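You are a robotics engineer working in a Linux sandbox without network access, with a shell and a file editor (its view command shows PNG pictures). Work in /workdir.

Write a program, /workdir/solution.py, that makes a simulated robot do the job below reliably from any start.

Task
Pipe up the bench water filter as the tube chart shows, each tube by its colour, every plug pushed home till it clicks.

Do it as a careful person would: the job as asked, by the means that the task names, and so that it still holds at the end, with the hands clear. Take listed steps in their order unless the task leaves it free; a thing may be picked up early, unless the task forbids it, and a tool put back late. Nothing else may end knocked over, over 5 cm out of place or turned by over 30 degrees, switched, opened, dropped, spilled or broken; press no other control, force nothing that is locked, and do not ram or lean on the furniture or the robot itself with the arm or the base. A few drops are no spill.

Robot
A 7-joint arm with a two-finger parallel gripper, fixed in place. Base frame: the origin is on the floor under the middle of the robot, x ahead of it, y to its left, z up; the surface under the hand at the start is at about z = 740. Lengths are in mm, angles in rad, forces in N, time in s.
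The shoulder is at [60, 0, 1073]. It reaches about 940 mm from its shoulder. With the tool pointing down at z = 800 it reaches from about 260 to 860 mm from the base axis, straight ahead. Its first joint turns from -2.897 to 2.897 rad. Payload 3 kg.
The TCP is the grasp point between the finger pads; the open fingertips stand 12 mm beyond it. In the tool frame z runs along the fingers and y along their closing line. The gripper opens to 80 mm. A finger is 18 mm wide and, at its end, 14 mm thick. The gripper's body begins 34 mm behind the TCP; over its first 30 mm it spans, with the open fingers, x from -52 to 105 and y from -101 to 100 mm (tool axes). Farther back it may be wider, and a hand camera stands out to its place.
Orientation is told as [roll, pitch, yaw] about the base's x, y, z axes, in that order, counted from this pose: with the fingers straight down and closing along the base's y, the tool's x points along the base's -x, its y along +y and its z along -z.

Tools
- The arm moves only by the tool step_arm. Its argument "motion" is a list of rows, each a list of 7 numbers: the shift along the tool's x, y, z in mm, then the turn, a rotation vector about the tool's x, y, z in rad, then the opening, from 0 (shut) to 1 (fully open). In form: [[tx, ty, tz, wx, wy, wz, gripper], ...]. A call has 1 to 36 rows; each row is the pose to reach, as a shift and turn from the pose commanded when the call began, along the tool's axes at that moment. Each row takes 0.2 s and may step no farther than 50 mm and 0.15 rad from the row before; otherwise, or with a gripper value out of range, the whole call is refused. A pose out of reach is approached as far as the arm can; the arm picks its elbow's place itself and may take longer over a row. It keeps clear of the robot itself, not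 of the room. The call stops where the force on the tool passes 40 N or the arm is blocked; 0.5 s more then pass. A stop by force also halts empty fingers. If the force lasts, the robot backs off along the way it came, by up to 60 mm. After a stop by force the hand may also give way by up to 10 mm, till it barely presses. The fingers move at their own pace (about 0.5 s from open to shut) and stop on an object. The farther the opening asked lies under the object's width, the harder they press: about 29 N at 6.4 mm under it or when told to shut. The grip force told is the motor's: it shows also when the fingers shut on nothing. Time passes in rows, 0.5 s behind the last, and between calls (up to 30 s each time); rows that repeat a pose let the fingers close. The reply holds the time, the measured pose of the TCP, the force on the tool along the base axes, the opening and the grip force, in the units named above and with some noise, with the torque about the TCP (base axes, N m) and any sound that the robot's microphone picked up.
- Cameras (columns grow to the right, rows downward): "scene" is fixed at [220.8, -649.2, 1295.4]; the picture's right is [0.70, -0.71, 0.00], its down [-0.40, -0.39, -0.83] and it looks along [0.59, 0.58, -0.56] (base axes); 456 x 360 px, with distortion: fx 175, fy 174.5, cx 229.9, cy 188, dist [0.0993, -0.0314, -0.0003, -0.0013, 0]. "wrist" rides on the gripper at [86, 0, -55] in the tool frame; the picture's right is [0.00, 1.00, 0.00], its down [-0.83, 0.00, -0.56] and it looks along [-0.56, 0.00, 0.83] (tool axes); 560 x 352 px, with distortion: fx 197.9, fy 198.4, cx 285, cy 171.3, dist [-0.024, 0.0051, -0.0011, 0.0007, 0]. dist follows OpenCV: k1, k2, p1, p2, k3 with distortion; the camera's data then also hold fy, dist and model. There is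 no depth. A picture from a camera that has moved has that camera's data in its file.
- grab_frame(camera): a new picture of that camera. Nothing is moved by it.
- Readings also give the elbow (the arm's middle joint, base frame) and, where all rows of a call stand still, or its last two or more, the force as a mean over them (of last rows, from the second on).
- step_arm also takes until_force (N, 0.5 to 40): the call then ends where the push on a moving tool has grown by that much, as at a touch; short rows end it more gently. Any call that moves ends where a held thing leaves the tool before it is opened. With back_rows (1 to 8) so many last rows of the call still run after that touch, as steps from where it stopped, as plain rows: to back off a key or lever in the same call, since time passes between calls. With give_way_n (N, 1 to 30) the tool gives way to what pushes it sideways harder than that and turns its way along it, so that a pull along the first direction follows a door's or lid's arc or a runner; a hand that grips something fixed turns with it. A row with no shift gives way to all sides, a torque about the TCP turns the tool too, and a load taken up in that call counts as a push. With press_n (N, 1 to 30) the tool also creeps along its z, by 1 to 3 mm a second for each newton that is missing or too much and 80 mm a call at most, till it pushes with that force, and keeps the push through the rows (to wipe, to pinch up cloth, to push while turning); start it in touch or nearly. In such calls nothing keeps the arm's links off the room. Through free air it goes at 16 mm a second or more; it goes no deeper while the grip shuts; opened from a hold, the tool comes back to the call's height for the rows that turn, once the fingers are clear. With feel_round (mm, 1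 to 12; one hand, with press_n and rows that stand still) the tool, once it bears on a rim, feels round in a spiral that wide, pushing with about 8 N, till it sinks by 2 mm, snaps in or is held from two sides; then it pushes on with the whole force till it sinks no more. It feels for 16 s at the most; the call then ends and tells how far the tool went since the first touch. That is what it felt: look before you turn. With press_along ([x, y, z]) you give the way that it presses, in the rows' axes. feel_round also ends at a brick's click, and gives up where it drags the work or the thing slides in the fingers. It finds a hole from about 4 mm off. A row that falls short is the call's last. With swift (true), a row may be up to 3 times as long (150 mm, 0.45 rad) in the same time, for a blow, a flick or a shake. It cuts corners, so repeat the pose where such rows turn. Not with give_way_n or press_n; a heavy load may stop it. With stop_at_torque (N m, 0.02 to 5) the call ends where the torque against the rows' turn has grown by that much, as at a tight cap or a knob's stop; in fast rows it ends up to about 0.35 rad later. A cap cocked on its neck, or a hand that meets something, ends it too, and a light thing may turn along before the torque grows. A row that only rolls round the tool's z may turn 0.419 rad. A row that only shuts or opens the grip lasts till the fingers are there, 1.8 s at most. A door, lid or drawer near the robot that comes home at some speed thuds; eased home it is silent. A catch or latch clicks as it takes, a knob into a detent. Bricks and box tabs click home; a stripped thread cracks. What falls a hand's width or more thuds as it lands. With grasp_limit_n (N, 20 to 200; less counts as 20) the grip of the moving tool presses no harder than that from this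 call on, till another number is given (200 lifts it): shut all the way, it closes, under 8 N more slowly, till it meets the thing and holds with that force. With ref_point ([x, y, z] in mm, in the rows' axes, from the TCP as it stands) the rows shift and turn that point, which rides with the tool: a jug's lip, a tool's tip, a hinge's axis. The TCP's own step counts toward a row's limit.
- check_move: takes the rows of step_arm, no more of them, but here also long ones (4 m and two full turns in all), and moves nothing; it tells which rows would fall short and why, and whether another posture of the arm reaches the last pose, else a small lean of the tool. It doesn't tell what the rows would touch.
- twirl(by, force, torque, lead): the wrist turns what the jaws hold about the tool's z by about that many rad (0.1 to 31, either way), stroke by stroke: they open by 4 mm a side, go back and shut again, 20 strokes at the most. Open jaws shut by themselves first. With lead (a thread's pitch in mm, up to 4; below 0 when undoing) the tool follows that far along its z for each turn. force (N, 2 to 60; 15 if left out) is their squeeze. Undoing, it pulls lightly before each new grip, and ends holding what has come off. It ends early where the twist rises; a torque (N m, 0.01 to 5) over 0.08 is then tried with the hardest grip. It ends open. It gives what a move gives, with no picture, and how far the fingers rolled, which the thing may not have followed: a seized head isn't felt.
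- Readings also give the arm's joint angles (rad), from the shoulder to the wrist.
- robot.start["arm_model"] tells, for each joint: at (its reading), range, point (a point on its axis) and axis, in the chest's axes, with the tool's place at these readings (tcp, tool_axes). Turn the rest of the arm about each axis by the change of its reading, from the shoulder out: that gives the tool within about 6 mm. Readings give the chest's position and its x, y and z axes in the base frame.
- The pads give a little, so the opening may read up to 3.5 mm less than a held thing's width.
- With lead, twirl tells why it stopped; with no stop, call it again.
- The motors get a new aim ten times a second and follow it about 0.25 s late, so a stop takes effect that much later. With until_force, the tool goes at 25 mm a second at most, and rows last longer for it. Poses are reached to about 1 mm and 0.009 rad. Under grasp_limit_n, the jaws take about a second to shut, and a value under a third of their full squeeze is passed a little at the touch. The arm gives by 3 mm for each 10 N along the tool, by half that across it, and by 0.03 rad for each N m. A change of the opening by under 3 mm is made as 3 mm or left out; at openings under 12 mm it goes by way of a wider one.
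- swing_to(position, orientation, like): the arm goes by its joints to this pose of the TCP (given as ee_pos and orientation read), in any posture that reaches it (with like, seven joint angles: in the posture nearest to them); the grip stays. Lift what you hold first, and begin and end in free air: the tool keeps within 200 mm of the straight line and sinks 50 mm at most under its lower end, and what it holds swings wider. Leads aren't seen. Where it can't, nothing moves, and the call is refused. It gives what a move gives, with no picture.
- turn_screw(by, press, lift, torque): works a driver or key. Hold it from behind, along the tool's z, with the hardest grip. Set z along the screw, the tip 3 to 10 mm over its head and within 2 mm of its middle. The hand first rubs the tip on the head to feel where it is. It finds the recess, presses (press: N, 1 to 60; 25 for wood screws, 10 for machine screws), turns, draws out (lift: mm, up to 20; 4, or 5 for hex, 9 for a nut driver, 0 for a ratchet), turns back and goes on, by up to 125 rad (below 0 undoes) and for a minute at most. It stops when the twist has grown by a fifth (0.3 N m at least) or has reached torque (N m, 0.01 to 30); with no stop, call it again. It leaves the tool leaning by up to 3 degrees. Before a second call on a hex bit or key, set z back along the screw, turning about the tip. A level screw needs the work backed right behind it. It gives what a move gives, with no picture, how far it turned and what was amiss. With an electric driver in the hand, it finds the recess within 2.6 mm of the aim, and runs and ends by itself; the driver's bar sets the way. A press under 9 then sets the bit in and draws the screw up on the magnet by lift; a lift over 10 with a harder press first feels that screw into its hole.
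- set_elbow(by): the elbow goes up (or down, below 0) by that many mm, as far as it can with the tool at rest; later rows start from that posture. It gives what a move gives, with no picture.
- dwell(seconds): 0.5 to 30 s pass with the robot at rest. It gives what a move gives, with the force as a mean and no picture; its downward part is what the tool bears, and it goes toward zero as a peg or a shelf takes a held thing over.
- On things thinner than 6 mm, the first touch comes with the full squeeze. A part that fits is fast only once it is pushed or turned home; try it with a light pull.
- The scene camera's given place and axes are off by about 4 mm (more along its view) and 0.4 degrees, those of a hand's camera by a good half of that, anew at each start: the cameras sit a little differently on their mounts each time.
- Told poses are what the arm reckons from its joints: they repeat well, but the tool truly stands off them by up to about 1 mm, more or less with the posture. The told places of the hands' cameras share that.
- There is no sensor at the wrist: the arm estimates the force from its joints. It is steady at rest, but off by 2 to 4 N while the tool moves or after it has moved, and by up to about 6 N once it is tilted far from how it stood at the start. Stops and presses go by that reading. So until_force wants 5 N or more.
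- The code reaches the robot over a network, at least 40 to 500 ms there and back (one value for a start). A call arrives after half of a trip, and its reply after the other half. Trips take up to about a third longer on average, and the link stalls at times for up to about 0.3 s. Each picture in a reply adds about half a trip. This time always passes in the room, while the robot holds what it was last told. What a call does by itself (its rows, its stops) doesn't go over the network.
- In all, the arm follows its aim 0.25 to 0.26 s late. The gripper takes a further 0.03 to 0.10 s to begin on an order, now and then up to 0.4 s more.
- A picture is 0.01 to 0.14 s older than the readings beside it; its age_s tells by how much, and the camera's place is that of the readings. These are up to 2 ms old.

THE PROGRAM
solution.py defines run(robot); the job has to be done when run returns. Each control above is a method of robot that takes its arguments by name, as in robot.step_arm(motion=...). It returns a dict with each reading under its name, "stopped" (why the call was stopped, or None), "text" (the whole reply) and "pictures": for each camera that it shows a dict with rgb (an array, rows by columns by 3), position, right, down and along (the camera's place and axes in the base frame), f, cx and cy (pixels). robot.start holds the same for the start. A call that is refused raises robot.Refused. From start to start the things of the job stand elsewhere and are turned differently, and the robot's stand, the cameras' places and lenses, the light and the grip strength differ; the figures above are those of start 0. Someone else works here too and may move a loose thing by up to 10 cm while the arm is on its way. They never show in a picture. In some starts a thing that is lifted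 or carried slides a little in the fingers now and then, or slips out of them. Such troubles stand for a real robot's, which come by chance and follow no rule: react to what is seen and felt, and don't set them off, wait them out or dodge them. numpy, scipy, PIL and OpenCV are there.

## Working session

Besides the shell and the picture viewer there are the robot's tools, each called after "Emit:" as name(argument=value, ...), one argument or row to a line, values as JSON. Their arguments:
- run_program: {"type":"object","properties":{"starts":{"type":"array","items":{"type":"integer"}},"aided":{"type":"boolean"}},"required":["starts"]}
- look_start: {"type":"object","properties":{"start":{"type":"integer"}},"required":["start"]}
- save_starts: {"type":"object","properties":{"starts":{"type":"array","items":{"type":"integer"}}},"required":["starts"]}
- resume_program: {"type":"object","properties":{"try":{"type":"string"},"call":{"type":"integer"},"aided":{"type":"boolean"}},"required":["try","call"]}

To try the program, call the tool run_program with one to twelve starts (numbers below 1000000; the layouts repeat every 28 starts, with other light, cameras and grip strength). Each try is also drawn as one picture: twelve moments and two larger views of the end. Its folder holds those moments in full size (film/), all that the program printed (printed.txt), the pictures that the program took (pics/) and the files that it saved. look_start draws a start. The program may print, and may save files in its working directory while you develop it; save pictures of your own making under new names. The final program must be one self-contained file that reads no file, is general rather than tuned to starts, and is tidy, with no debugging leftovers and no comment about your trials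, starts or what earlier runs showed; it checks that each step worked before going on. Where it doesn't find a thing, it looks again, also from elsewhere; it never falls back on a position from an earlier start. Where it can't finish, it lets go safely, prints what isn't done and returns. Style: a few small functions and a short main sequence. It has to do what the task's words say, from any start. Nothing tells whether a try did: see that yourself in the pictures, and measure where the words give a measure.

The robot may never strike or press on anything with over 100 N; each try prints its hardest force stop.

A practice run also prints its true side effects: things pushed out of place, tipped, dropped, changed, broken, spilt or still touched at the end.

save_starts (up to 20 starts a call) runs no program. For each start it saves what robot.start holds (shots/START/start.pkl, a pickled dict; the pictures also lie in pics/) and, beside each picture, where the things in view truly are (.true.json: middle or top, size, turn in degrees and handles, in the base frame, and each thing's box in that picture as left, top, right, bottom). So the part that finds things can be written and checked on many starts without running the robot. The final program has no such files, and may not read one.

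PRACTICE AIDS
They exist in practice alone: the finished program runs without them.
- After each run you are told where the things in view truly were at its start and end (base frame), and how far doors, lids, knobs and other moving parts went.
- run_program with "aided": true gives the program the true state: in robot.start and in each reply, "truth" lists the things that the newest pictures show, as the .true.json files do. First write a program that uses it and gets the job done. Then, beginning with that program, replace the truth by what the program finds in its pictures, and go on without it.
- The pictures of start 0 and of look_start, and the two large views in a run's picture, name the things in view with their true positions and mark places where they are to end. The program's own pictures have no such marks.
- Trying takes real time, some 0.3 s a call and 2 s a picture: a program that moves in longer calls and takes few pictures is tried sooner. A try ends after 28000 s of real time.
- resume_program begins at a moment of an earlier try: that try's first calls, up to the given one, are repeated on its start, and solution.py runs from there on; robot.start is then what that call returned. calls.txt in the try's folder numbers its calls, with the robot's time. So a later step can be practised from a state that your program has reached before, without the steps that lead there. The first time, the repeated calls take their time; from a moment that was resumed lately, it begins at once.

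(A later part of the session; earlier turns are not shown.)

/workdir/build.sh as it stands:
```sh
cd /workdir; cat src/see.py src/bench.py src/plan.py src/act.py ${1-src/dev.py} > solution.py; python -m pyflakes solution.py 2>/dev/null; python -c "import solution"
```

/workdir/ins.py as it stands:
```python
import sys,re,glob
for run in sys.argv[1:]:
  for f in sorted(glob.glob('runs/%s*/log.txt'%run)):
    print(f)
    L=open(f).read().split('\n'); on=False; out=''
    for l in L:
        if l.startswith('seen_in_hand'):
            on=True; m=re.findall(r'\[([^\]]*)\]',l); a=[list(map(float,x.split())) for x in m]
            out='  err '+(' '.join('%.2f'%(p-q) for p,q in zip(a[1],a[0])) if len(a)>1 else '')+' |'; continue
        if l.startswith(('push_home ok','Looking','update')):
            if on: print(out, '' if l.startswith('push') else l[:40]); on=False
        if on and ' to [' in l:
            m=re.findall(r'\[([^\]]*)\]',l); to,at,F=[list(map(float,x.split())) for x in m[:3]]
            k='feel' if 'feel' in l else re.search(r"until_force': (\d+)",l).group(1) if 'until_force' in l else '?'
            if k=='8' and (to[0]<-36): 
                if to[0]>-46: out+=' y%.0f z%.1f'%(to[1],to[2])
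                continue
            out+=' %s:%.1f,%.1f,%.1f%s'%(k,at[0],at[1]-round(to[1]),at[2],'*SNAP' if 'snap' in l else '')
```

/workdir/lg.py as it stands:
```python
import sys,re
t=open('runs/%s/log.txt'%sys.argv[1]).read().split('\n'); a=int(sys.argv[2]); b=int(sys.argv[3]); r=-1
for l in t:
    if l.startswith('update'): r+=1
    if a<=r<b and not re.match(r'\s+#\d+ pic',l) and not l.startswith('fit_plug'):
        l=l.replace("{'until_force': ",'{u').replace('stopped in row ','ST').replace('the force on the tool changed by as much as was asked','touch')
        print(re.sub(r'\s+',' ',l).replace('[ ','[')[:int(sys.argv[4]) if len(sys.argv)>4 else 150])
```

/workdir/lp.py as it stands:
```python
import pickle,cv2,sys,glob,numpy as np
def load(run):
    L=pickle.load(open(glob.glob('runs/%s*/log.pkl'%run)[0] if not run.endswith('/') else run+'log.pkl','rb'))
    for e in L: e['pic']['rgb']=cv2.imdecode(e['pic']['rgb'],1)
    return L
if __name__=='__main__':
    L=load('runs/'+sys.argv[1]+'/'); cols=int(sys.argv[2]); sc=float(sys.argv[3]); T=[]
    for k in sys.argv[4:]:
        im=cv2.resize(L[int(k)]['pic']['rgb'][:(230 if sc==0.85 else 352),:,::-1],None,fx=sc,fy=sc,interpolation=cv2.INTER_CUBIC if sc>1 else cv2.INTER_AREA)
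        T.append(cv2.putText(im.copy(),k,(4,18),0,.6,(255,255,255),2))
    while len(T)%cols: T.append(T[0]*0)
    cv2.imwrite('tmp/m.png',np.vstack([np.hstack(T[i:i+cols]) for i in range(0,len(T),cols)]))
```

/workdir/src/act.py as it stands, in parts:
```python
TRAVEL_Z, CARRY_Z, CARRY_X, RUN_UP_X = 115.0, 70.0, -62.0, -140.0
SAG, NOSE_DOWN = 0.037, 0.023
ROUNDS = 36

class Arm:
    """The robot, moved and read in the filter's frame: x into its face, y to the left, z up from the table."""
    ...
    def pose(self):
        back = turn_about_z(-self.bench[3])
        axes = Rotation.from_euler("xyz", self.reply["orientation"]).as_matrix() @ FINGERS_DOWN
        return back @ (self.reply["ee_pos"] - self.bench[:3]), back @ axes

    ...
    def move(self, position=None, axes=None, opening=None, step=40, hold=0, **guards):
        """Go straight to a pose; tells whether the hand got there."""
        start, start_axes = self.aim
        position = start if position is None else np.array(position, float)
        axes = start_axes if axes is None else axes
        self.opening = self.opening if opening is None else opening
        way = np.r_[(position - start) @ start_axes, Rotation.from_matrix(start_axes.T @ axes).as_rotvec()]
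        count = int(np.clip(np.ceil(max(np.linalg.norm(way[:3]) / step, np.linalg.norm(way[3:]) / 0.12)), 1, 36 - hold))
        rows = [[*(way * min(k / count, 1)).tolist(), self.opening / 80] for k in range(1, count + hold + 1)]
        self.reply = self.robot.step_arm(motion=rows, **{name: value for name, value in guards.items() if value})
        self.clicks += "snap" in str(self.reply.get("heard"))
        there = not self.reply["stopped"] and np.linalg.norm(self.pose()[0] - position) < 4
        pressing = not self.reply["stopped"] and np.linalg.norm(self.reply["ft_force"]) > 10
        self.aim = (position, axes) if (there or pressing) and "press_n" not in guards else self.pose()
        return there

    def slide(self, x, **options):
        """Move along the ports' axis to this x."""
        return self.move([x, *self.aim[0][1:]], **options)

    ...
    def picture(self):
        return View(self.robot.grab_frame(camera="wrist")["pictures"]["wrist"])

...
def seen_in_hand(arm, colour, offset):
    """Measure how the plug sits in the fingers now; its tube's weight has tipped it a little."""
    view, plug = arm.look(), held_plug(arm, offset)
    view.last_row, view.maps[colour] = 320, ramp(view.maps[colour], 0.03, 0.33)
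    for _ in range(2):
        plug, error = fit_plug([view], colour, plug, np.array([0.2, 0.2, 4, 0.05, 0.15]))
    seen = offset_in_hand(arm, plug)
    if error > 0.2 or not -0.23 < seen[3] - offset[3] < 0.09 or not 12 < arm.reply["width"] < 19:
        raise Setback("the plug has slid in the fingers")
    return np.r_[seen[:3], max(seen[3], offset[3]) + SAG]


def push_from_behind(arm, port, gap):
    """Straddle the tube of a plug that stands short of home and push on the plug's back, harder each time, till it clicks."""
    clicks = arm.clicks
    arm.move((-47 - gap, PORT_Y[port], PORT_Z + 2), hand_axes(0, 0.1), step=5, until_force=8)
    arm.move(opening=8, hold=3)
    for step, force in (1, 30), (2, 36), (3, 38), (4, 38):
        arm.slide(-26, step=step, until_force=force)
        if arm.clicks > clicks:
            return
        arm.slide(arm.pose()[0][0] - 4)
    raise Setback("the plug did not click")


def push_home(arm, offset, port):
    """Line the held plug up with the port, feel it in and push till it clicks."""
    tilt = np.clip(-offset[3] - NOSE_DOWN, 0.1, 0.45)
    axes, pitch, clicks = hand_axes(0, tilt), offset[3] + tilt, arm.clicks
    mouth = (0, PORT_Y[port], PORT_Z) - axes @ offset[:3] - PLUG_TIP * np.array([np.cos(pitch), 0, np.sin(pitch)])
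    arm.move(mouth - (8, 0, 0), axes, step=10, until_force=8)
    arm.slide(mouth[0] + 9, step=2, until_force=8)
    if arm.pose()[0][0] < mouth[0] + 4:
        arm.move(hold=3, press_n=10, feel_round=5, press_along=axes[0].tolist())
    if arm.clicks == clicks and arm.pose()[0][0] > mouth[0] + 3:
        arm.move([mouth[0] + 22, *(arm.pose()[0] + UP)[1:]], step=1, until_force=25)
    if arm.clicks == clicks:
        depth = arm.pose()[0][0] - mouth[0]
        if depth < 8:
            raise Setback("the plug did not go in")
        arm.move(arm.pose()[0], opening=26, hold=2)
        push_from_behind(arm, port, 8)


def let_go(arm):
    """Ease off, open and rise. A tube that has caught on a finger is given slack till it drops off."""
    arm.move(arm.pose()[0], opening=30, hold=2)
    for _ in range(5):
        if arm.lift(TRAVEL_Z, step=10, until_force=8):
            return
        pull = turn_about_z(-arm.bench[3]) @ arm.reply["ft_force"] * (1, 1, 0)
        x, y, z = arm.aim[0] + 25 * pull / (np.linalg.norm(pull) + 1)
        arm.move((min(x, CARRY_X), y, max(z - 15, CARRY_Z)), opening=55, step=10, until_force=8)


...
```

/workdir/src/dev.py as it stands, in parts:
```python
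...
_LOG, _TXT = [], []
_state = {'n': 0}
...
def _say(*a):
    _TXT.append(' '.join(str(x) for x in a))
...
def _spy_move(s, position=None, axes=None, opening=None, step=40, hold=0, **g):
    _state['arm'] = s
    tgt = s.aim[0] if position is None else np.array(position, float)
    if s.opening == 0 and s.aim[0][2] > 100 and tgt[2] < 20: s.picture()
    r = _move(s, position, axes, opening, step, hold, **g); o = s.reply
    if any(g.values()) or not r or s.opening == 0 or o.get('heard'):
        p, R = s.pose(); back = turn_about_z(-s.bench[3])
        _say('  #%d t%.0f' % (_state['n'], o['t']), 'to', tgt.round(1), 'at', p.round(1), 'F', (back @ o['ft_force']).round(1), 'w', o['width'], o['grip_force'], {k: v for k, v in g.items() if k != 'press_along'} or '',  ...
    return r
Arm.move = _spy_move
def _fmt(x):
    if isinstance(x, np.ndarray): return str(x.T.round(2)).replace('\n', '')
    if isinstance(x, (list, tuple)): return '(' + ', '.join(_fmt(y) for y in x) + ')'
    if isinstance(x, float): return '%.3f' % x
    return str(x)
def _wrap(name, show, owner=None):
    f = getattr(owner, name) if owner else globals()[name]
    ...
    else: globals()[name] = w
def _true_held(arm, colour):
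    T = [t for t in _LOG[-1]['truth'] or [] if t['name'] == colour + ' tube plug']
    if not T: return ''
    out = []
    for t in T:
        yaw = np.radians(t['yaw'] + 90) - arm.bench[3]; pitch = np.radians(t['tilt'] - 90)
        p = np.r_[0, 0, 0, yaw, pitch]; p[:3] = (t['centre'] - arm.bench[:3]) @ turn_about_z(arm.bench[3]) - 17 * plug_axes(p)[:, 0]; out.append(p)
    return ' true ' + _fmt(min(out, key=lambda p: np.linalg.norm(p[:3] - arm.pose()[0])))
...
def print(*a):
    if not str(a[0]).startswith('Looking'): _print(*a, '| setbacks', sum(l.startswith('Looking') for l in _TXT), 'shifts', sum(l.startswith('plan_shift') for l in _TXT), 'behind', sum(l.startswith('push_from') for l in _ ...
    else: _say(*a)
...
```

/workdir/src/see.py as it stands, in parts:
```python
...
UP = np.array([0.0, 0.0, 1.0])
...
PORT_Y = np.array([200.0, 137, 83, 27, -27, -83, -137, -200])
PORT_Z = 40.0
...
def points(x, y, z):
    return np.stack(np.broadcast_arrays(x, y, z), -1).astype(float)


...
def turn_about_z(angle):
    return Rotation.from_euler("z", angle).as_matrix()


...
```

```bash
cd /workdir && cat dbg.py; for r in 014 015 016 017; do grep -h "^seen_in_hand" runs/${r}_*/log.txt | awk '{print}' | sed 's/  */ /g' | python -c "
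import sys,re
o=[]
for l in sys.stdin:
    m=re.findall(r'\[([^\]]*)\]',l)
    if len(m)>1:
        a=[list(map(float,x.split())) for x in m]; o.append('%.2f/%.2f'%(a[0][4],a[1][4]))
print('$r',' '.join(o))"; done; grep -rn "SAG" tmp/src_old/* | head; ls; ls runs
```

```text
exec(open('src/see.py').read()+open('src/bench.py').read()+open('src/plan.py').read()+open('src/act.py').read())
STEM=rings([(23,3.2),(39,3.2)])
from lp import load
import sys,time
np.set_printoptions(suppress=True,precision=2,linewidth=200)
def views_of(L,k): return [View(e['pic']).placed(e['bench'],e['mount']) for e in L[k-1:k+2]]
def truths(L,k,col):
    e=L[k]; T={}
    for x in L[k-1:k+2]:
        for t in x['truth'] or []:
            if t['name']==col+' tube plug':
                yaw=np.radians(t['yaw']+90)-e['bench'][3]; T[tuple(t['centre'])]=np.r_[(t['centre']-e['bench'][:3])@turn_about_z(e['bench'][3])-17*np.array([np.cos(yaw),np.sin(yaw),0]),yaw,np.radians(t['tilt']-90)]
    return list(T.values())
def draw(im,v,p,k,col=(255,255,255)):
    for part in (BODY,STEM):
        uv=(v.project(p[:3]+part@plug_axes(p).T)+.5)*k-.5
        cv2.polylines(im,[cv2.convexHull(np.round(uv).astype(np.int32))],True,col,1,cv2.LINE_AA)
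def dots(im,v,P,k,col=(255,255,255)):
    for uv in (v.project(P[:,:3])+.5)*k-.5: cv2.circle(im,tuple(np.round(uv).astype(int)),1,col,-1)
014 
015 
016 
017 0.04/0.02 0.03/-0.05 0.03/0.00 0.04/0.03 0.04/0.03 0.04/0.00 0.04/-0.02 0.04/0.03 0.04/0.02 0.04/0.02 0.04/0.03 0.04/-0.02 0.04/-0.02 0.04/0.05 0.04/-0.09 0.05/0.00 0.04/-0.02 0.05/0.00 0.04/-0.02 0.04/0.03 0.04/0.00 0.04/0.07 0.03/0.07 0.03/0.03 0.03/0.05 0.04/0.05 0.03/0.00 0.04/0.02 -0.05/-0.09 0.04/0.02 0.03/0.02 0.04/0.03 0.03/0.00 0.03/0.03 0.04/-0.02 0.03/-0.05 0.03/-0.03 0.04/-0.02
base.py
build.sh
cam.py
dbg.py
ins.py
lg.py
lp.py
mont.py
pics
runs
shots
solution.py
src
start0
sv.py
t1.py
t10.py
t11.py
t12.py
t13.py
t14.py
t15.py
t16.py
t2.py
t3.py
t4.py
t5.py
t6.py
t7.py
t8.py
t9.py
tmp
vis0.py
002_start1
004_start0
005_start0
006_start0
007_start0
007_start1
007_start10
007_start11
007_start2
007_start3
007_start4
007_start5
007_start6
007_start7
007_start8
007_start9
008_start12
008_start13
008_start14
008_start15
008_start16
008_start17
008_start18
008_start19
008_start20
008_start21
008_start22
008_start25
009_start0
010_start0
011_start0
012_start0
012_start1
012_start2
012_start3
013_start0
014_start0
015_start0
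016_start0
017_start0
017_start1
017_start2
017_start3
018_start0
018_start1
018_start2
018_start3grep: runs/014_*/log.txt: No such file or directory
grep: runs/015_*/log.txt: No such file or directory
grep: runs/016_*/log.txt: No such file or directory
```

```bash
cd /workdir; for r in 017_start0 017_start1 017_start2 017_start3 018_start2; do python - <<E
import re
L=open('runs/$r/log.txt').read().split('\n')
for i,l in enumerate(L):
    if l.startswith('seen_in_hand'):
        pk=[x for x in L[:i] if x.startswith('pick')][-1]
        print(re.sub(r'\s+',' ',pk+' | '+L[i-1][9:]+' | '+l[12:]))
E
done
```

```text
pick [ 8.6 0. 3.4 -0.26] | ([-69.83 25.98 63.76 0.01 -0.07], 0.066) | [-69.83 26.16 63.76 -0. 0.04] true [-66.99 24.88 63.81 -0.02 0.02]
pick [ 9.38 -0. 9.63 -0.26] | ([-68.69 199.85 59.92 0.03 -0.11], 0.084) | [-68.69 200.07 59.92 -0. 0.03] true [-70.09 199.6 60.99 -0.01 -0.05]
pick [ 8.52 -0. 4.94 -0.26] | ([ -69.21 -135.99 62.36 -0.02 -0.05], 0.059) | [ -69.21 -136.04 62.36 0. 0.03] true [ -69.8 -135.7 63.11 0.01 0. ]
pick [ 9.14 -0. 5.97 -0.26] | ([ -68.59 -200.46 62.48 0. -0.01], 0.077) | [ -68.58 -200.27 62.48 -0.01 0.04] true [ -70.12 -200.4 63.51 -0.01 0.03]
pick [ 8.61 0. 5.22 -0.25] | ([-68.95 138.35 62.3 -0.04 -0.05], 0.097) | [-68.95 137.75 62.3 -0. 0.04] true [-69.41 137.6 62.51 -0.01 0.03]
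pick [ 9.13 0. 5.24 -0.26] | ([-69.32 -26.82 63.27 -0.06 -0.1 ], 0.105) | [-69.32 -27.41 63.27 -0. 0.04] true [-69.25 -27.11 63.11 -0.02 0. ]
pick [ 8.95 -0. 5.9 -0.26] | ([-69.33 83.25 63.03 0.01 -0.12], 0.093) | [-69.33 83.41 63.03 0.01 0.04] true [-67.7 82.29 63.4 0.01 -0.02]
pick [ 8.71 0. 6.49 -0.26] | ([-68.78 -82.03 61.76 -0.04 -0.06], 0.077) | [-68.78 -82.35 61.76 -0. 0.04] true [-68.53 -83.7 62.51 0.01 0.03]
pick [ 8.26 -0. 5.2 -0.26] | ([-68.79 26.79 62.17 0.01 -0.05], 0.079) | [-68.8 26.54 62.17 -0. 0.04] true [-72.01 28.09 62.7 -0. 0.02]
pick [ 8.85 0. 5.51 -0.26] | ([-68.64 200.41 62.96 0.04 -0.07], 0.088) | [-68.64 200.04 62.96 0. 0.04] true [-72.68 201.33 62.7 -0. 0.02]
pick [ 9.71 -0. 5.95 -0.26] | ([ -69.17 -199.86 62.72 0.01 -0.04], 0.058) | [ -69.18 -200.32 62.72 -0. 0.04] true [ -69.94 -198.89 62.4 -0. 0.03]
pick [ 9.28 -0. 4.11 -0.26] | ([-69.79 82.92 63.04 -0.01 -0.1 ], 0.076) | [-69.79 82.77 63.04 -0. 0.04] true [-70.59 83.24 63.29 -0. -0.02]
pick [ 8.78 0. 5.22 -0.26] | ([-69.22 137.99 64.6 -0.03 -0.11], 0.111) | [-69.22 137.13 64.59 -0.01 0.04] true [-70.57 138.69 64.29 -0.02 -0.02]
pick [ 7.46 0. 4.37 -0.26] | ([-68.4 136.66 62.82 -0.01 -0.04], 0.099) | [-68.4 136.56 62.82 -0. 0.04] true [-69.85 137.69 62.1 -0. 0.05]
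pick [ 9.81 -0. 8.5 -0.26] | ([-69.69 -27.15 60.65 -0.03 -0.19], 0.098) | [-69.69 -27.58 60.65 -0.01 0.04] true [-67.02 -26.36 58.48 -0. -0.09]
pick [ 9.19 -0. 4.37 -0.26] | ([-69.57 -26.65 64.19 -0.03 -0.09], 0.128) | [-69.57 -26.85 64.19 -0.01 0.05] true [-69.91 -26.36 63.99 -0. 0. ]
pick [ 8.89 0. 5.61 -0.26] | ([-68.14 83.55 62.94 -0.01 -0.1 ], 0.075) | [-68.13 83.05 62.94 0. 0.04] true [-70.59 84.66 63.29 -0. -0.02]
pick [ 9.24 -0. 5.17 -0.26] | ([-68.81 -81.87 63.93 -0.04 -0.09], 0.075) | [-68.81 -82.77 63.92 -0.01 0.05] true [-69.21 -80.81 62.99 -0. 0. ]
pick [ 9.04 -0. 3.82 -0.26] | ([ -70.02 -136.2 63.02 -0. -0.05], 0.063) | [ -70.03 -136.47 63.02 -0.01 0.04] true [ -70.64 -135.96 63.29 -0. -0.02]
pick [ 8.41 0. 3.89 -0.26] | ([ -68.67 -199.84 63.82 -0.01 -0.01], 0.048) | [ -68.67 -200.24 63.82 -0. 0.04] true [ -67.81 -199.31 63.4 -0.02 0.03]
pick [ 8.09 -0. 4.07 -0.26] | ([-68.23 26.8 64.7 0.03 -0.12], 0.084) | [-68.23 27.48 64.7 0. 0.04] true [-66.88 27.78 64.44 -0. 0. ]
pick [ 8.05 0. 5.55 -0.26] | ([-68.15 199.49 63.28 0.05 -0.05], 0.080) | [-68.16 200.08 63.28 0. 0.04] true [-68.2 200.32 63.26 -0. 0.07]
pick [ 8.42 0. 4.85 -0.26] | ([ -68.63 -138.31 62.99 -0.01 -0.02], 0.028) | [ -68.63 -137.59 62.99 0. 0.03] true [ -66.88 -137.68 62.26 -0. 0.07]
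pick [ 8.68 0. 4.67 -0.27] | ([ -70.11 -201.22 62.67 0.01 -0.02], 0.047) | [ -70.1 -200.74 62.67 -0. 0.03] true [ -71.88 -200.61 63.85 -0. 0.03]
pick [ 8.89 -0. 5.38 -0.26] | ([-68.98 -27.4 61.89 0.03 -0.09], 0.104) | [-68.98 -27.13 61.89 -0.01 0.03] true [-68.99 -26.66 62.55 -0. 0.05]
pick [ 8.04 0. 4.52 -0.26] | ([-68.9 136.28 63.67 0.04 -0.09], 0.108) | [-68.9 136.94 63.67 0. 0.04] true [-68.24 136.68 63.55 -0. 0.05]
pick [ 8.73 0. 5.08 -0.26] | ([-68.58 82.48 62.75 -0.01 -0.12], 0.068) | [-68.58 82.73 62.75 -0. 0.03] true [-68.28 82.94 63.44 -0. 0. ]
pick [ 8.57 0. 4.21 -0.26] | ([-69.81 -83.64 62.45 -0.02 -0.13], 0.087) | [-69.81 -83.07 62.45 -0.01 0.04] true [-71.15 -82.82 63.15 0.02 0.02]
pick [ 9.73 -0. 3.39 -0.35] | ([ -69.82 -200.85 64.86 0.01 -0.17], 0.048) | [ -69.82 -200.26 64.86 -0. -0.05] true [ -69. -200.61 64.93 -0. -0.09]
pick [ 8.92 -0. 5.36 -0.26] | ([-68.08 -83.09 62.97 -0.03 -0.1 ], 0.086) | [-68.08 -82.66 62.97 0. 0.04] true [-69.74 -82.52 64.15 -0. 0.02]
pick [ 8.79 -0. 8.46 -0.26] | ([-68.86 25.79 57.99 0.02 -0.1 ], 0.085) | [-68.86 26.23 57.99 -0. 0.03] true [-69.82 25.64 58.99 -0. 0.02]
pick [ 8.71 -0. 4.56 -0.26] | ([-68.71 199.41 63.76 0.05 -0.07], 0.080) | [-68.71 199.88 63.76 -0. 0.04] true [-67.35 198.88 63.69 -0. 0.03]
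pick [ 9.7 -0. 4.03 -0.26] | ([ -70.8 -137.68 63.15 0. -0.08], 0.055) | [ -70.8 -137.1 63.15 -0. 0.03] true [ -68.73 -138.41 62.28 -0. 0. ]
pick [ 9.83 -0. 4.77 -0.26] | ([ -70.07 -201.18 62.44 0.01 -0.05], 0.076) | [ -70.07 -200.26 62.44 0. 0.03] true [ -70.26 -202.34 62.69 0.02 0.03]
pick [10.06 -0. 5.56 -0.26] | ([-69.3 136.62 62.79 -0.01 -0.14], 0.106) | [-69.3 136.61 62.79 -0. 0.04] true [-68.19 135.95 63.58 -0. -0.02]
pick [ 8.13 -0. 4.35 -0.26] | ([-68.75 -26.82 63.01 -0.02 -0.15], 0.104) | [-68.75 -26.9 63.01 -0. 0.03] true [-67.08 -28.1 63.17 -0. -0.05]
pick [ 9.96 0. 7.96 -0.27] | ([-68.67 81.65 58.06 0. -0.2 ], 0.073) | [-68.67 82.62 58.06 0.01 0.03] true [-66.88 82.21 58.88 -0. -0.03]
pick [ 8.97 -0. 3.7 -0.26] | ([-69.38 -83.64 62.96 -0.02 -0.12], 0.073) | [-69.38 -83.39 62.96 -0. 0.04] true [-67.91 -83.96 64.58 -0. -0.02]
pick [ 7.85 -0. 5.24 -0.26] | ([-67.97 82.32 63.36 -0. -0.14], 0.085) | [-67.98 83.12 63.36 0. 0.04] true [-66.77 82.85 63.44 0.02 0. ]
pick [ 8.14 -0. 5.59 -0.26] | ([-67.73 -83.47 57.63 -0. -0.01], 0.057) | [-67.73 -82.86 57.63 -0. 0.04] true [-68.96 -83.61 57.37 0.03 0.12]
pick [ 8.28 0. 4.97 -0.27] | ([-67.46 -27.44 62.68 0.02 -0.08], 0.100) | [-67.46 -26.94 62.68 0. 0.04] true [-67.57 -26.46 63.26 -0. 0.07]
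pick [ 6.59 0. 5.8 -0.26] | ([-67.07 135.41 64.69 0.04 -0.13], 0.111) | [-67.07 136.56 64.69 0. 0.04] true [-66. 136.18 64.44 -0. 0. ]
pick [ 8.15 0. 4.12 -0.26] | ([-68.49 25.84 63.03 0.03 -0.1 ], 0.080) | [-68.49 26.63 63.02 -0. 0.04] true [-67.54 26.99 63.44 0.02 0. ]
pick [ 7.71 -0. 4.46 -0.26] | ([-68.27 199.2 64.09 0.05 -0.1 ], 0.082) | [-68.27 200.05 64.09 0.01 0.04] true [-67.33 199.82 64.44 -0. 0. ]
pick [ 9.92 -0. 5.25 -0.26] | ([ -67.96 -137.5 62.86 -0.01 -0.08], 0.044) | [ -67.96 -137.27 62.86 -0. 0.04] true [ -67.74 -136.77 63.44 -0. 0. ]
pick [ 8.36 0. 5.39 -0.26] | ([ -68.2 -201.49 61.49 0.02 -0.04], 0.053) | [ -68.2 -200.73 61.49 -0. 0.04] true [ -69.93 -201.11 62.85 -0. 0.03]
```

```bash
cd /workdir && python - <<'E'
s=open('src/act.py').read()
s=s.replace("""SAG, NOSE_DOWN = 0.037, 0.023
""","""PITCH_BIAS, GIVE = 0.045, 0.15
""")
s=s.replace("""        rows = [[*(way * min(k / count, 1)).tolist(), self.opening / 80] for k in range(1, count + hold + 1)]
        self.reply = self.robot.step_arm(motion=rows, **{name: value for name, value in guards.items() if value})
        self.clicks += "snap" in str(self.reply.get("heard"))
        there = not self.reply["stopped"] and np.linalg.norm(self.pose()[0] - position) < 4
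        pressing = not self.reply["stopped"] and np.linalg.norm(self.reply["ft_force"]) > 10
        self.aim = (position, axes) if (there or pressing) and "press_n" not in guards else self.pose()
        return there
""","""        self.send([way * min(k / count, 1) for k in range(1, count + hold + 1)], **guards)
        there = not self.reply["stopped"] and np.linalg.norm(self.pose()[0] - position) < 4
        if there:
            self.aim = position, axes
        return there

    def send(self, steps, **options):
        \"\"\"Run rows of shifts and turns. The arm's aim lies beyond its pose by as much as it gives under load.\"\"\"
        rows = [[*step.tolist(), self.opening / 80] for step in steps]
        self.reply = self.robot.step_arm(motion=rows, **{name: value for name, value in options.items() if value})
        self.clicks += "snap" in str(self.reply.get("heard"))
        position, axes = self.pose()
        self.aim = position - GIVE * self.force() * (abs(self.force()) > 6), axes

    def force(self):
        return turn_about_z(-self.bench[3]) @ self.reply["ft_force"]

    def press(self, force):
        \"\"\"Push towards the filter with a steady force and circle a little, which frees a plug that binds.\"\"\"
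        axes, phase = self.aim[1], np.linspace(0, 1, 25)[1:]
        sways = points(0, 1.0 * np.sin(6 * np.pi * phase), 2.0 * np.cos(6 * np.pi * phase)) * np.sin(np.pi * phase)[:, None]
        self.send(np.c_[sways @ axes, 0 * sways], press_n=force, press_along=axes[0].tolist())
""")
s=s.replace("return np.r_[seen[:3], max(seen[3], offset[3]) + SAG]","return np.r_[seen[:3], (seen[3] + offset[3]) / 2 + PITCH_BIAS]")
s=s.replace("np.clip(-offset[3] - NOSE_DOWN, 0.1, 0.45)","np.clip(-offset[3], 0.1, 0.45)")
s=s.replace("""        arm.move([mouth[0] + 22, *(arm.pose()[0] + UP)[1:]], step=1, until_force=25)
""","""        arm.press(28)
""")
s=s.replace("""    for step, force in (1, 30), (2, 36), (3, 38), (4, 38):
        arm.slide(-26, step=step, until_force=force)
        if arm.clicks > clicks:
            return
        arm.slide(arm.pose()[0][0] - 4)
""","""    arm.slide(-30, step=2, until_force=8)
    arm.press(30)
    for step, force in (2, 36), (3, 38), (4, 38):
        if arm.clicks > clicks:
            return
        arm.move((arm.pose()[0][0] - 4, PORT_Y[port], PORT_Z + 3))
        arm.slide(-26, step=step, until_force=force)
    if arm.clicks > clicks:
        return
""")
s=s.replace("""pull = turn_about_z(-arm.bench[3]) @ arm.reply["ft_force"] * (1, 1, 0)""","pull = arm.force() * (1, 1, 0)")
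open('src/act.py','w').write(s)
s=open('src/dev.py').read()
s=s.replace("""    if s.opening == 0 and s.aim[0][2] > 100 and tgt[2] < 20: s.picture()
""","""    if s.opening == 0 and s.aim[0][2] > 100 and tgt[2] < 20: s.picture()
    if s.opening == 0 and step == 2 and g.get('until_force') == 8 and _state.get('colour') and _LOG[-1]['truth']:
        s.picture(); _say('  pre', _true_held(s, _state['colour']))
""")
s=s.replace("if any(g.values()) or not r or s.opening == 0 or o.get('heard'):","if any(g.values()) or not r or s.opening == 0 or o.get('heard') or (opening and tgt[2] < 60 and tgt[0] > -50):")
s=s.replace("""Arm.move = _spy_move
""","""Arm.move = _spy_move
_press = Arm.press
def _spy_press(s, f):
    a = s.aim[0]; _press(s, f); o = s.reply
    _say('  #%d t%.0f' % (_state['n'], o['t']), 'press to', a.round(1), 'at', s.pose()[0].round(1), 'F', s.force().round(1), 'w', o['width'], o['grip_force'], o['stopped'] or '', o.get('heard') or '')
Arm.press = _spy_press
""")
s=s.replace("""def _true_held(arm, colour):
""","""def _true_held(arm, colour):
    _state['colour'] = colour
""")
open('src/dev.py','w').write(s)
s=open('ins.py').read()
s=s.replace("k='feel' if 'feel' in l else","k='feel' if 'feel' in l else 'P(%.0f,%.0f,%.0f)'%tuple(F) if 'press to' in l else")
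s=s.replace("        if on and ' to [' in l:","        if on and l.startswith('  pre'):\n            a=list(map(float,re.findall(r'\\[([^\\]]*)\\]',l)[0].split())); out+=' tip z%.1f p%.2f'%(a[2]+39*a[4],a[4])\n        if on and ' to [' in l:")
open('ins.py','w').write(s)
E
sh build.sh
```

```text
(no output)
```

Emit:
run_program(
  starts=[1,2],
  aided=true,
)

```text
start 1: the program ran to its end; ended at 713 s after 419 calls; force stops 2, the hardest at 44 N; side effects: none; picture: runs/019_start1/film.png
truly, at the start (base frame, mm): red tube middle [342.0, 339.0, 744.0]; red tube plug middle [321.0, 446.0, 748.0], turned -19.0 degrees; red tube plug middle [425.0, 409.0, 748.0], turned -19.0 degrees; yellow tube middle [503.0, 296.0, 744.0]; yellow tube plug middle [511.0, 408.0, 748.0], turned -36.0 degrees; yellow tube plug middle [615.0, 328.0, 748.0], turned -46.0 degrees; green tube middle [510.0, 265.0, 746.0]; green tube plug middle [584.0, 333.0, 748.0], turned -76.0 degrees; green tube plug middle [605.0, 279.0, 748.0], turned -50.0 degrees; blue tube middle [647.0, 160.0, 744.0]; blue tube plug middle [724.0, 237.0, 748.0], turned -75.0 degrees; blue tube plug middle [752.0, 131.0, 748.0], turned -75.0 degrees
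truly, at the end (base frame, mm): red tube middle [174.0, 551.0, 744.0]; red tube plug middle [201.0, 660.0, 748.0], turned -46.0 degrees; red tube plug middle [289.0, 566.0, 748.0], turned -54.0 degrees; yellow tube middle [478.0, 415.0, 771.0]; yellow tube plug middle [484.0, 536.0, 780.0], turned -45.0 degrees; yellow tube plug middle [600.0, 420.0, 780.0], turned -45.0 degrees; green tube middle [517.0, 376.0, 768.0]; green tube plug middle [522.0, 498.0, 780.0], turned -44.0 degrees; green tube plug middle [639.0, 380.0, 780.0], turned -45.0 degrees; blue tube middle [647.0, 160.0, 744.0]; blue tube plug middle [724.0, 237.0, 748.0], turned -75.0 degrees; blue tube plug middle [752.0, 131.0, 748.0], turned -75.0 degrees
Not home: red (port 1 from the left), red (port 4 from the left), blue (port 7 from the left), blue (port 8 from the left) | setbacks 30 shifts 29 behind 1

start 2: the program ran to its end; ended at 580 s after 289 calls; force stops 5, the hardest at 66 N; side effects: none; picture: runs/019_start2/film.png
truly, at the start (base frame, mm): red tube middle [295.0, 273.0, 746.0]; red tube plug middle [316.0, 378.0, 748.0], turned -41.0 degrees; red tube plug middle [392.0, 314.0, 749.0], turned -36.0 degrees; yellow tube middle [367.0, 303.0, 744.0]; yellow tube plug middle [424.0, 396.0, 748.0], turned -61.0 degrees; yellow tube plug middle [477.0, 300.0, 748.0], turned -61.0 degrees; green tube middle [492.0, 120.0, 744.0]; green tube plug middle [495.0, 230.0, 748.0], turned -32.0 degrees; green tube plug middle [589.0, 173.0, 748.0], turned -31.0 degrees; blue tube middle [623.0, 27.0, 744.0]; blue tube plug middle [648.0, 133.0, 748.0], turned -43.0 degrees; blue tube plug middle [728.0, 58.0, 748.0], turned -43.0 degrees
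truly, at the end (base frame, mm): red tube middle [402.0, 350.0, 771.0]; red tube plug middle [404.0, 474.0, 780.0], turned -45.0 degrees; red tube plug middle [526.0, 352.0, 780.0], turned -45.0 degrees; yellow tube middle [443.0, 309.0, 768.0]; yellow tube plug middle [448.0, 430.0, 780.0], turned -44.0 degrees; yellow tube plug middle [564.0, 314.0, 780.0], turned -45.0 degrees; green tube middle [482.0, 270.0, 764.0]; green tube plug middle [487.0, 391.0, 780.0], turned -44.0 degrees; green tube plug middle [604.0, 274.0, 780.0], turned -45.0 degrees; blue tube middle [596.0, 148.0, 768.0]; blue tube plug middle [642.0, 236.0, 780.0], turned -46.0 degrees; blue tube plug middle [686.0, 192.0, 780.0], turned -46.0 degrees
All eight plugs have clicked home. | setbacks 1 shifts 4 behind 1
```

```bash
cd /workdir; python ins.py 019
```

```text
runs/019_start1/log.txt
  err -1.72 0.50 -0.65 -0.00 0.05 | y83 z49.1 tip z40.0 p0.05 8:-26.7,-0.1,48.6 P(-28,-2,7):-20.6,0.2,48.8 ?:-18.1,0.6,49.5 8:-44.4,0.2,43.1 P(-30,0,7):-43.8,-0.1,42.1 36:-43.6,-0.5,41.2 38:-43.4,-0.2,41.2 38:-43.1,0.9,41.2 Looking again: the plug did not click
  err -1.13 0.12 -0.79 -0.00 -0.01 | y-83 z46.1 tip z39.0 p0.00 8:-29.0,0.0,46.8 P(-28,2,8):-18.2,0.0,46.2*SNAP 
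  err -1.02 0.50 -0.39 -0.00 0.00 | y-27 z46.6 tip z39.0 p0.00 8:-24.9,-0.1,47.3 P(-28,2,6):-17.6,-0.1,47.1*SNAP 
  err -2.69 1.24 -0.24 0.02 0.00 | y137 z46.2 tip z40.4 p0.02 8:-24.2,0.1,46.1 P(-28,-1,6):-14.7,0.2,46.4*SNAP 
runs/019_start2/log.txt
  err 1.25 -0.46 0.13 -0.00 0.02 | y83 z46.8 tip z41.0 p0.02 8:-27.1,0.6,46.0 P(-26,3,9):-16.3,-0.3,45.4*SNAP 
  err -0.53 0.19 1.21 0.00 0.01 | y-83 z47.2 tip z42.0 p0.02 8:-25.9,0.4,46.0 P(-27,3,4):-15.7,0.5,45.5*SNAP 
  err 0.81 0.41 1.01 0.00 0.02 | y-27 z46.8 tip z41.0 p0.02 8:-26.3,0.6,46.0 P(-29,4,6):-16.5,-0.4,46.2*SNAP 
  err 0.21 0.49 0.30 -0.01 0.02 | y137 z46.8 tip z41.0 p0.02 8:-26.6,0.5,46.3 P(-29,2,7):-16.1,0.7,45.4*SNAP 
  err 0.89 0.57 0.73 -0.00 0.04 | y27 z47.3 tip z41.1 p0.03 8:-28.2,0.4,45.6 P(-26,5,7):-16.8,0.5,45.9*SNAP 
  err 1.39 0.03 0.40 0.01 0.02 | y200 z46.4 tip z40.0 p0.02 8:-26.3,0.7,46.2 P(-27,2,7):-16.0,0.6,45.4*SNAP 
  err 0.49 0.42 0.22 0.00 0.00 | y-137 z46.3 tip z39.5 p0.00 8:-27.4,0.9,46.7 P(-29,9,9):-16.5,-0.4,45.6*SNAP 
  err -1.00 -0.64 0.90 0.02 0.01 | y-200 z46.8 tip z42.0 p0.02 8:-26.1,0.4,46.0 P(-27,8,4):-18.5,0.3,45.1 ?:-12.1,0.7,46.5 8:-42.3,0.5,41.9 P(-30,4,6):-38.0,-0.7,40.8*SNAP 
```

```bash
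cd /workdir && grep -h "passed its limit" runs/019_start*/log.txt | cut -c1-200; python lg.py 019_start1 0 9 190 | grep -v "^ #[0-9]* t[0-9]* to .* w [0-9.]* [0-9.]* *$" | grep -v "uNone" | cut -c1-190 | (head -12; echo ...; tail -32); python lg.py 019_start2 11 13 | tail -24
```

```text
  #58 t114 to [-26.  83.  43.] at [-43.6  82.5  41.2] F [-6.1  0.7  3.1] w 8.2 0.1 {'until_force': 36} stopped in row 8: the force on the tool passed its limit at 42 N (the readi   
  #60 t117 to [-26.  83.  43.] at [-43.4  82.8  41.2] F [-5.6 -2.9  2.5] w 8.2 0.0 {'until_force': 38} stopped in row 8: the force on the tool passed its limit at 44 N (the readi   
  #138 t285 to [-128.7  132.2   15. ] at [-128.3  132.6   14.8] F [0.5 0.6 1.5] w 32.4 0.1 {'until_force': 6} stopped in row 8: the force on the tool passed its limit at 40 N (the readi   
  #148 t303 to [-16.5 -26.4  46.2] at [-11.  -27.2  48.5] F [-0.8  1.4  2.2] w 30.2 0.1  stopped in row 2: the force on the tool passed its limit at 40 N (the readi   NOT 001, 0.0, 1.0]] stops so far:
  #169 t345 to [-16.1 137.7  45.4] at [-10.3 137.   48.9] F [-0.1  1.   2.1] w 30.2 0.0  stopped in row 2: the force on the tool passed its limit at 66 N (the readi   NOT 0.0, 0.0, 1.0]] stops so far:
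  #213 t435 to [-16.8  27.5  45.9] at [-10.4  26.4  49.6] F [-0.9  1.8  2.2] w 30.2 0.0  stopped in row 2: the force on the tool passed its limit at 53 N (the readi   NOT 001, 0.0, 1.0]] stops so far:
  #234 t475 to [-16.  200.6  45.4] at [-10.2 200.   48.6] F [-1.8  1.   5.9] w 30.2 0.3  stopped in row 2: the force on the tool passed its limit at 40 N (the readi   NOT  -0.0001, 1.0]] stops so far:
update filled [] pic 8 g (-94,-69,7,-0.6) (-120,-129,7,-0.1) | y(under g) (-78,-103,7,-0.0) (-94,25,7,0.2) | r (-152,82,8,0.5) (-200,181,8,0.5) | b (-62,-237,7,-0.5) (-118,-332,8,-0.5)
choose red(None)
plan_shift ([-291.72 71.99 13.5 ], [-261.94 368. ], -0.480, 110.000)
 #23 t34 to [-291.7 72. 13.5] at [-291.9 71.7 13.6] F [-0.8 -1.6 1.3] w 26.2 0.0 {u6} 
 #25 t40 to [-291.7 72. 110. ] at [-292. 72. 110.] F [-0.8 -0.9 -0.4] w 4.8 44.2 {u10} 
 #26 t41 to [-291.7 72. 110. ] at [-292. 72.2 109.8] F [-1.1 -0.9 -0.4] w 4.8 45.6 {u10} 
 #27 t53 to [-261.9 368. 110. ] at [-261.8 368.6 110.3] F [-1.4 -2.3 0.1] w 4.8 44.9 {u10} 
 #29 t58 to [-261.9 368. 14. ] at [-262.1 368.1 14.1] F [-1. -0.7 2.7] w 4.8 44.6 {u6} 
shift ok
 #31 t64 to [-262.1 368.1 115. ] at [-262.8 367.9 114.4] F [-1.1 -0.9 -1. ] w 29.9 0.1 {u8} 
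update filled [] pic 12 g (-94,-69,8,-0.6) (-120,-129,8,-0.1) | y(under g) (-78,-102,8,-0.0) (-94,25,7,0.2) | r (-142,290,8,-0.2) (-135,424,9,-0.0) | b (-63,-236,8,-0.5) (-117,-332,7,-0.5)
plan_grasp green [-94. -69.] (0.330, [-86.48 -68.54 15. ], 32)
...
 #255 t511 press to [-27.4 -136.1 46.7] at [-16.5 -136.4 45.6] F [-28.8 8.7 8.8] w 15.1 30.9 snap
push_home ok
 #256 t512 to [-16.5 -136.4 45.6] at [-10.7 -135.3 46.9] F [0. 0.1 1.6] w 30.2 0.1 NOT 0.1] joints allow a turn about the tool's z of: [3.316, -3.84] 
 #257 t516 to [-10.7 -135.3 115. ] at [-11.2 -135.4 115. ] F [1.8 -0. 0.1] w 30.2 0.1 {u8} 
update filled [0, 1, 2, 3, 4, 5, 6] pic 71 b (-109,-285,8,-0.8)
choose blue([-109.43 -285.42 8.22 -0.76 -0.05])
 #268 t535 to [-104.6 -289.6 15. ] at [-104.9 -290. 14.8] F [1.2 -0.4 2.5] w 30.2 0.0 {u6} 
 #269 t537 to [-104.6 -289.6 15. ] at [-105.1 -289.9 14.7] F [1. 0.1 2.3] w 15.6 30.7 
pick [7.41 0. 5.15 -0.26]
 #270 t540 to [-104.6 -289.6 70. ] at [-105.2 -290. 69.6] F [0.8 -0.1 0.5] w 15.6 30.8 {u10} 
 #271 t544 to [-62. -200. 70.] at [-62.1 -200.1 69.8] F [0.8 -0.2 0.7] w 15.6 30.8 {u10} 
seen_in_hand [-68.15 -200.14 62.73 0. 0.04] true [-69.15 -200.78 63.63 0.02 0.05]
 #273 t546 to [-40.7 -200. 46.8] at [-40.9 -200.3 46.9] F [1.4 0.3 0.9] w 15.6 31.1 {u8} 
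 pre true [-48.66 -199.8 41.23 -0. 0.02]
 #275 t549 to [-23.7 -200. 46.8] at [-26.1 -199.6 46. ] F [0.1 0.9 0.9] w 15.6 30.7 {u8} ST9: touch 
 #276 t555 press to [-26.1 -199.6 46. ] at [-18.5 -199.7 45.1] F [-27.2 7.7 4.1] w 15.4 31.0 
 #277 t556 to [-18.5 -199.7 45.1] at [-12.1 -199.3 46.5] F [1.7 1.1 0.8] w 26.4 0.1 NOT 61.1] joints allow a turn about the tool's z of: [3.316, -3.66
 #278 t558 to [-55. -200. 42.] at [-55.4 -199.3 41.7] F [1.6 0.2 1.9] w 26.4 0.2 {u8} 
 #280 t563 to [-30. -200. 42.] at [-42.3 -199.5 41.9] F [-0.5 -0.2 1.5] w 8.6 0.0 {u8} ST10: touch; t 
 #281 t568 press to [-42.3 -199.5 41.9] at [-38. -200.7 40.8] F [-29.5 3.6 6.4] w 9.6 1.5 snap
push_from_behind done
push_home ok
 #282 t570 to [-38. -200.7 40.8] at [-31.1 -200. 43.2] F [0.1 0.6 0.6] w 30.5 0.0 NOT .0] joints allow a turn about the tool's z of: [3.316, -3.665] c
 #283 t573 to [-31.1 -200. 115. ] at [-30.7 -199.6 115.2] F [0.5 0.1 -0.1] w 30.5 0.0 {u8} 
```

```bash
cd /workdir && python lg.py 019_start1 1 3 | tail -26; python lp.py 019_start1 2 1 $(grep -o "update filled \[1, 2, 4, 5\] pic [0-9]*" runs/019_start1/log.txt | head -1 | awk '{print $NF-1, $NF, $NF+1}') 10
```

```text
 #46 t88 to [-62. 83. 70.] at [-63.4 83.5 69.7] F [-3.4 -1.3 0.6] w 15.0 44.7 {uNone} 
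seen_in_hand [-69.48 83.46 60.42 0. 0.02] true [-71.2 83.96 59.77 -0. 0.07]
 #48 t90 to [-40.7 83. 49.1] at [-42.1 82.7 48.7] F [-3.7 -1. 2.4] w 15.0 45.1 {u8} 
 pre true [-50. 83.95 38.07 -0. 0.05]
 #50 t93 to [-23.7 83. 49.1] at [-26.7 82.9 48.6] F [-8.6 -1.2 0.6] w 15.0 44.6 {u8} 
 #51 t98 press to [-23.7 83. 49.1] at [-20.6 83.2 48.8] F [-28.5 -1.8 7.4] w 15.0 44.6 
 #52 t100 to [-20.6 83.2 48.8] at [-18.1 83.6 49.5] F [-0.8 -1.3 -0.7] w 25.8 0.2 
 #53 t102 to [-55. 83. 42.] at [-52.2 83.2 43.3] F [-2.1 -1.1 0.9] w 25.8 0.0 {u8} 
 #55 t106 to [-30. 83. 42.] at [-44.4 83.2 43.1] F [-3.2 0.1 0.4] w 8.2 0.1 {u8} ST7: touch 
 #56 t111 press to [-44.4 83.2 43.1] at [-43.8 82.9 42.1] F [-29.5 0.4 6.8] w 8.2 0.1 
 #58 t114 to [-26. 83. 43.] at [-43.6 82.5 41.2] F [-6.1 0.7 3.1] w 8.2 0.1 {u36} ST8: the force on the tool passed its limit at 42 N (the readi 
 #60 t117 to [-26. 83. 43.] at [-43.4 82.8 41.2] F [-5.6 -2.9 2.5] w 8.2 0.0 {u38} ST8: the force on the tool passed its limit at 44 N (the readi 
 #62 t120 to [-26. 83. 43.] at [-43.1 83.9 41.2] F [-7.2 -1.4 3.5] w 8.2 0.9 {u38} ST6: touch 
SETBACK in push_from_behind the plug did not click
SETBACK in push_home the plug did not click
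Looking again: the plug did not click
 #63 t121 to [-43.1 83.9 41.2] at [-43.1 83.8 41.1] F [-0.8 -2.1 1.6] w 30.3 0.1 
 #64 t124 to [-43.1 83.9 115. ] at [-43.9 83.8 115.5] F [-1.7 -1.4 -1.2] w 30.3 0.1 {u8} 
update filled [] pic 18 g (-171,-90,8,-1.2) | y (-83,-75,7,-0.4) (-55,43,7,-0.3) | r (-141,290,8,-0.2) (-135,424,9,0.0) | b (-62,-236,8,-0.5) (-118,-3
 #72 t140 to [-51.5 83. 42. ] at [-51.3 83.2 42.4] F [-0.1 -1.6 1.2] w 26.2 0.0 {u8} 
 #74 t144 to [-30. 83. 42.] at [-43.6 83.2 41.9] F [-2.5 -1.4 1.6] w 8.5 0.0 {u8} ST7: touch 
 #75 t149 press to [-43.6 83.2 41.9] at [-42.9 83.5 41.3] F [-29.8 -2. 6.2] w 8.5 0.0 
 #77 t152 to [-26. 83. 43.] at [-39.5 82.5 42.6] F [-7.4 -0.8 1.5] w 8.5 0.1 {u36} ST10: touch; t snap 
push_from_behind done
 #78 t154 to [-39.5 82.5 42.6] at [-39.5 82.5 42.6] F [-1.8 -0.5 0.9] w 30.3 0.0 
 #79 t157 to [-39.5 82.5 115. ] at [-40. 83. 115.4] F [-1.8 -1.2 -0.1] w 30.3 0.1 {u8} 
```

View /workdir/tmp/m.png

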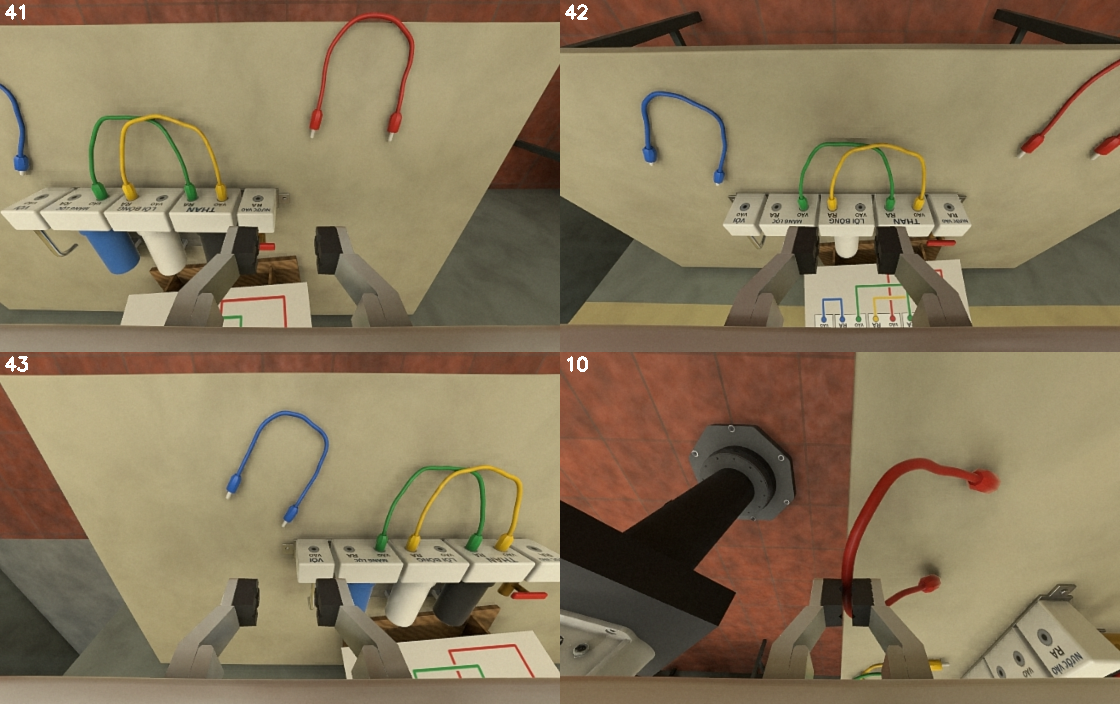

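```bash
cd /workdir && python lg.py 019_start1 6 10 260 | tail -32
```

```text
pick [8.07 0. 3.6 -0.26]
 #151 t302 to [-174.2 144.1 70. ] at [-172. 144.2 69.5] F [-1.6 -0.4 -0.7] w 15.3 45.4 {u10} 
 #152 t307 to [-62. 137. 70.] at [-59.4 136.9 70.3] F [-3. 0.1 1. ] w 15.3 45.0 {u10} 
seen_in_hand [-66.41 136.87 63.9 0. 0.02] true [-69.1 138.11 63.66 0.02 0.02]
 #154 t310 to [-39.8 137. 46.2] at [-37.3 137.3 46.4] F [-2.4 -0.3 -0.1] w 15.3 44.8 {u8} 
 pre true [-47.18 137.69 39.66 -0. 0.02]
 #156 t312 to [-22.8 137. 46.2] at [-24.2 137.1 46.1] F [-0.8 1.3 0. ] w 15.3 44.8 {u8} ST9: touch 
 #157 t318 press to [-24.2 137.1 46.1] at [-14.7 137.2 46.4] F [-28.3 -1. 6.1] w 15.3 45.1 snap
push_home ok
 #158 t319 to [-14.7 137.2 46.4] at [-11.9 137. 47.7] F [-4.1 -1.3 1.1] w 30.3 0.2 
 #159 t322 to [-14.7 137.2 115. ] at [-12.9 136.9 115.5] F [-2.8 0.1 0.8] w 30.3 0.0 {u8} 
update filled [1, 2, 4, 5] pic 42 r (-139,299,8,-0.1) (-135,424,9,0.0) | b (-63,-236,7,-0.5) (-118,-331,8,-0.5)
choose red([-139.48 299.13 8.18 -0.15 0. ])
 #166 t335 to [-133.5 298.2 115. ] at [-131. 194.4 142.6] F [-1.9 -1.3 1.7] w 30.3 0.1 NOT rad) joints allow a turn about the tool's z of: [0.873, -4.712] chest position: [0.1, -0.1, 1073.1] chest axes: [[1.0, 0.0, 0.0], [0.0, 1.0, 0.0], [0.0, 0.0, 1.0]] stops
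SETBACK in pick the plug is out of reach
Looking again: the plug is out of reach
 #167 t336 to [-130. 300. 260.] at [-131.1 194.4 143.5] F [-2. 0. 1.6] w 30.3 0.1 NOT rad) joints allow a turn about the tool's z of: [0.873, -4.712] chest position: [0.1, -0.1, 1073.1] chest axes: [[1.0, 0.0, 0.0], [0.0, 1.0, 0.0], [0.0, 0.0, 1.0]] stops so f
update filled [1, 2, 4, 5] pic 45 r (-140,298,9,-0.1) (-136,424,9,0.0) | b (-64,-235,7,-0.6) (-118,-331,7,-0.6)
choose red([-140.23 298.35 8.57 -0.12 -0.05])
 #173 t345 to [-133.9 297.6 115. ] at [-133. 191.3 145.7] F [-1.7 -2.1 1.9] w 30.3 0.0 NOT ints allow a turn about the tool's z of: [0.873, -4.712] chest position: [0.1, -0.1, 1073.1] chest axes: [[1.0, 0.0001, 0.0], [-0.0001, 1.0, 0.0], [0.0, 0.0, 1.0]] stops
SETBACK in pick the plug is out of reach
Looking again: the plug is out of reach
 #174 t346 to [-130. 200. 260.] at [-132.3 189.8 150. ] F [-2.1 -0.4 1. ] w 30.3 0.1 NOT rad) joints allow a turn about the tool's z of: [0.873, -4.712] chest position: [0.1, -0.1, 1073.1] chest axes: [[1.0, 0.0, 0.0], [0.0, 1.0, 0.0], [0.0, 0.0, 1.0]] stops s
update filled [1, 2, 4, 5] pic 48 r (-140,299,8,-0.2) (-135,424,8,0.1) | b (-64,-236,7,-0.5) (-118,-331,7,-0.5)
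choose red(None)
plan_shift ([-287.84 225.47 13.5 ], [-207.19 345.03], 0.717, 110.000)
 #182 t360 to [-287.8 225.5 13.5] at [-288.5 225. 13.9] F [-2.4 -2.1 2.7] w 26.2 0.1 {u6} 
 #183 t362 to [-287.8 225.5 13.5] at [-288.5 224.9 14. ] F [-2.3 -2.3 2.3] w 0.0 32.4 
SETBACK in shift the fingers did not get a clean hold
Looking again: the fingers did not get a clean hold
 #185 t368 to [-288.5 224.9 115. ] at [-289.1 223.8 114.9] F [0.1 -2.6 -0.5] w 29.9 0.1 {u8} 
 #186 t369 to [-130. 250. 260.] at [-222.9 234.9 176.3] F [-2.3 -1.7 1.2] w 29.9 0.0 NOT low a turn about the tool's z of: [1.571, -4.014] chest position: [-0.0, 0.0, 1073.1] chest axes: [[1.0, 0.0001, 0.0001], [-0.0001, 1.0, 0.0], [-0.0001, 0.0, 1.0]] stops s
```

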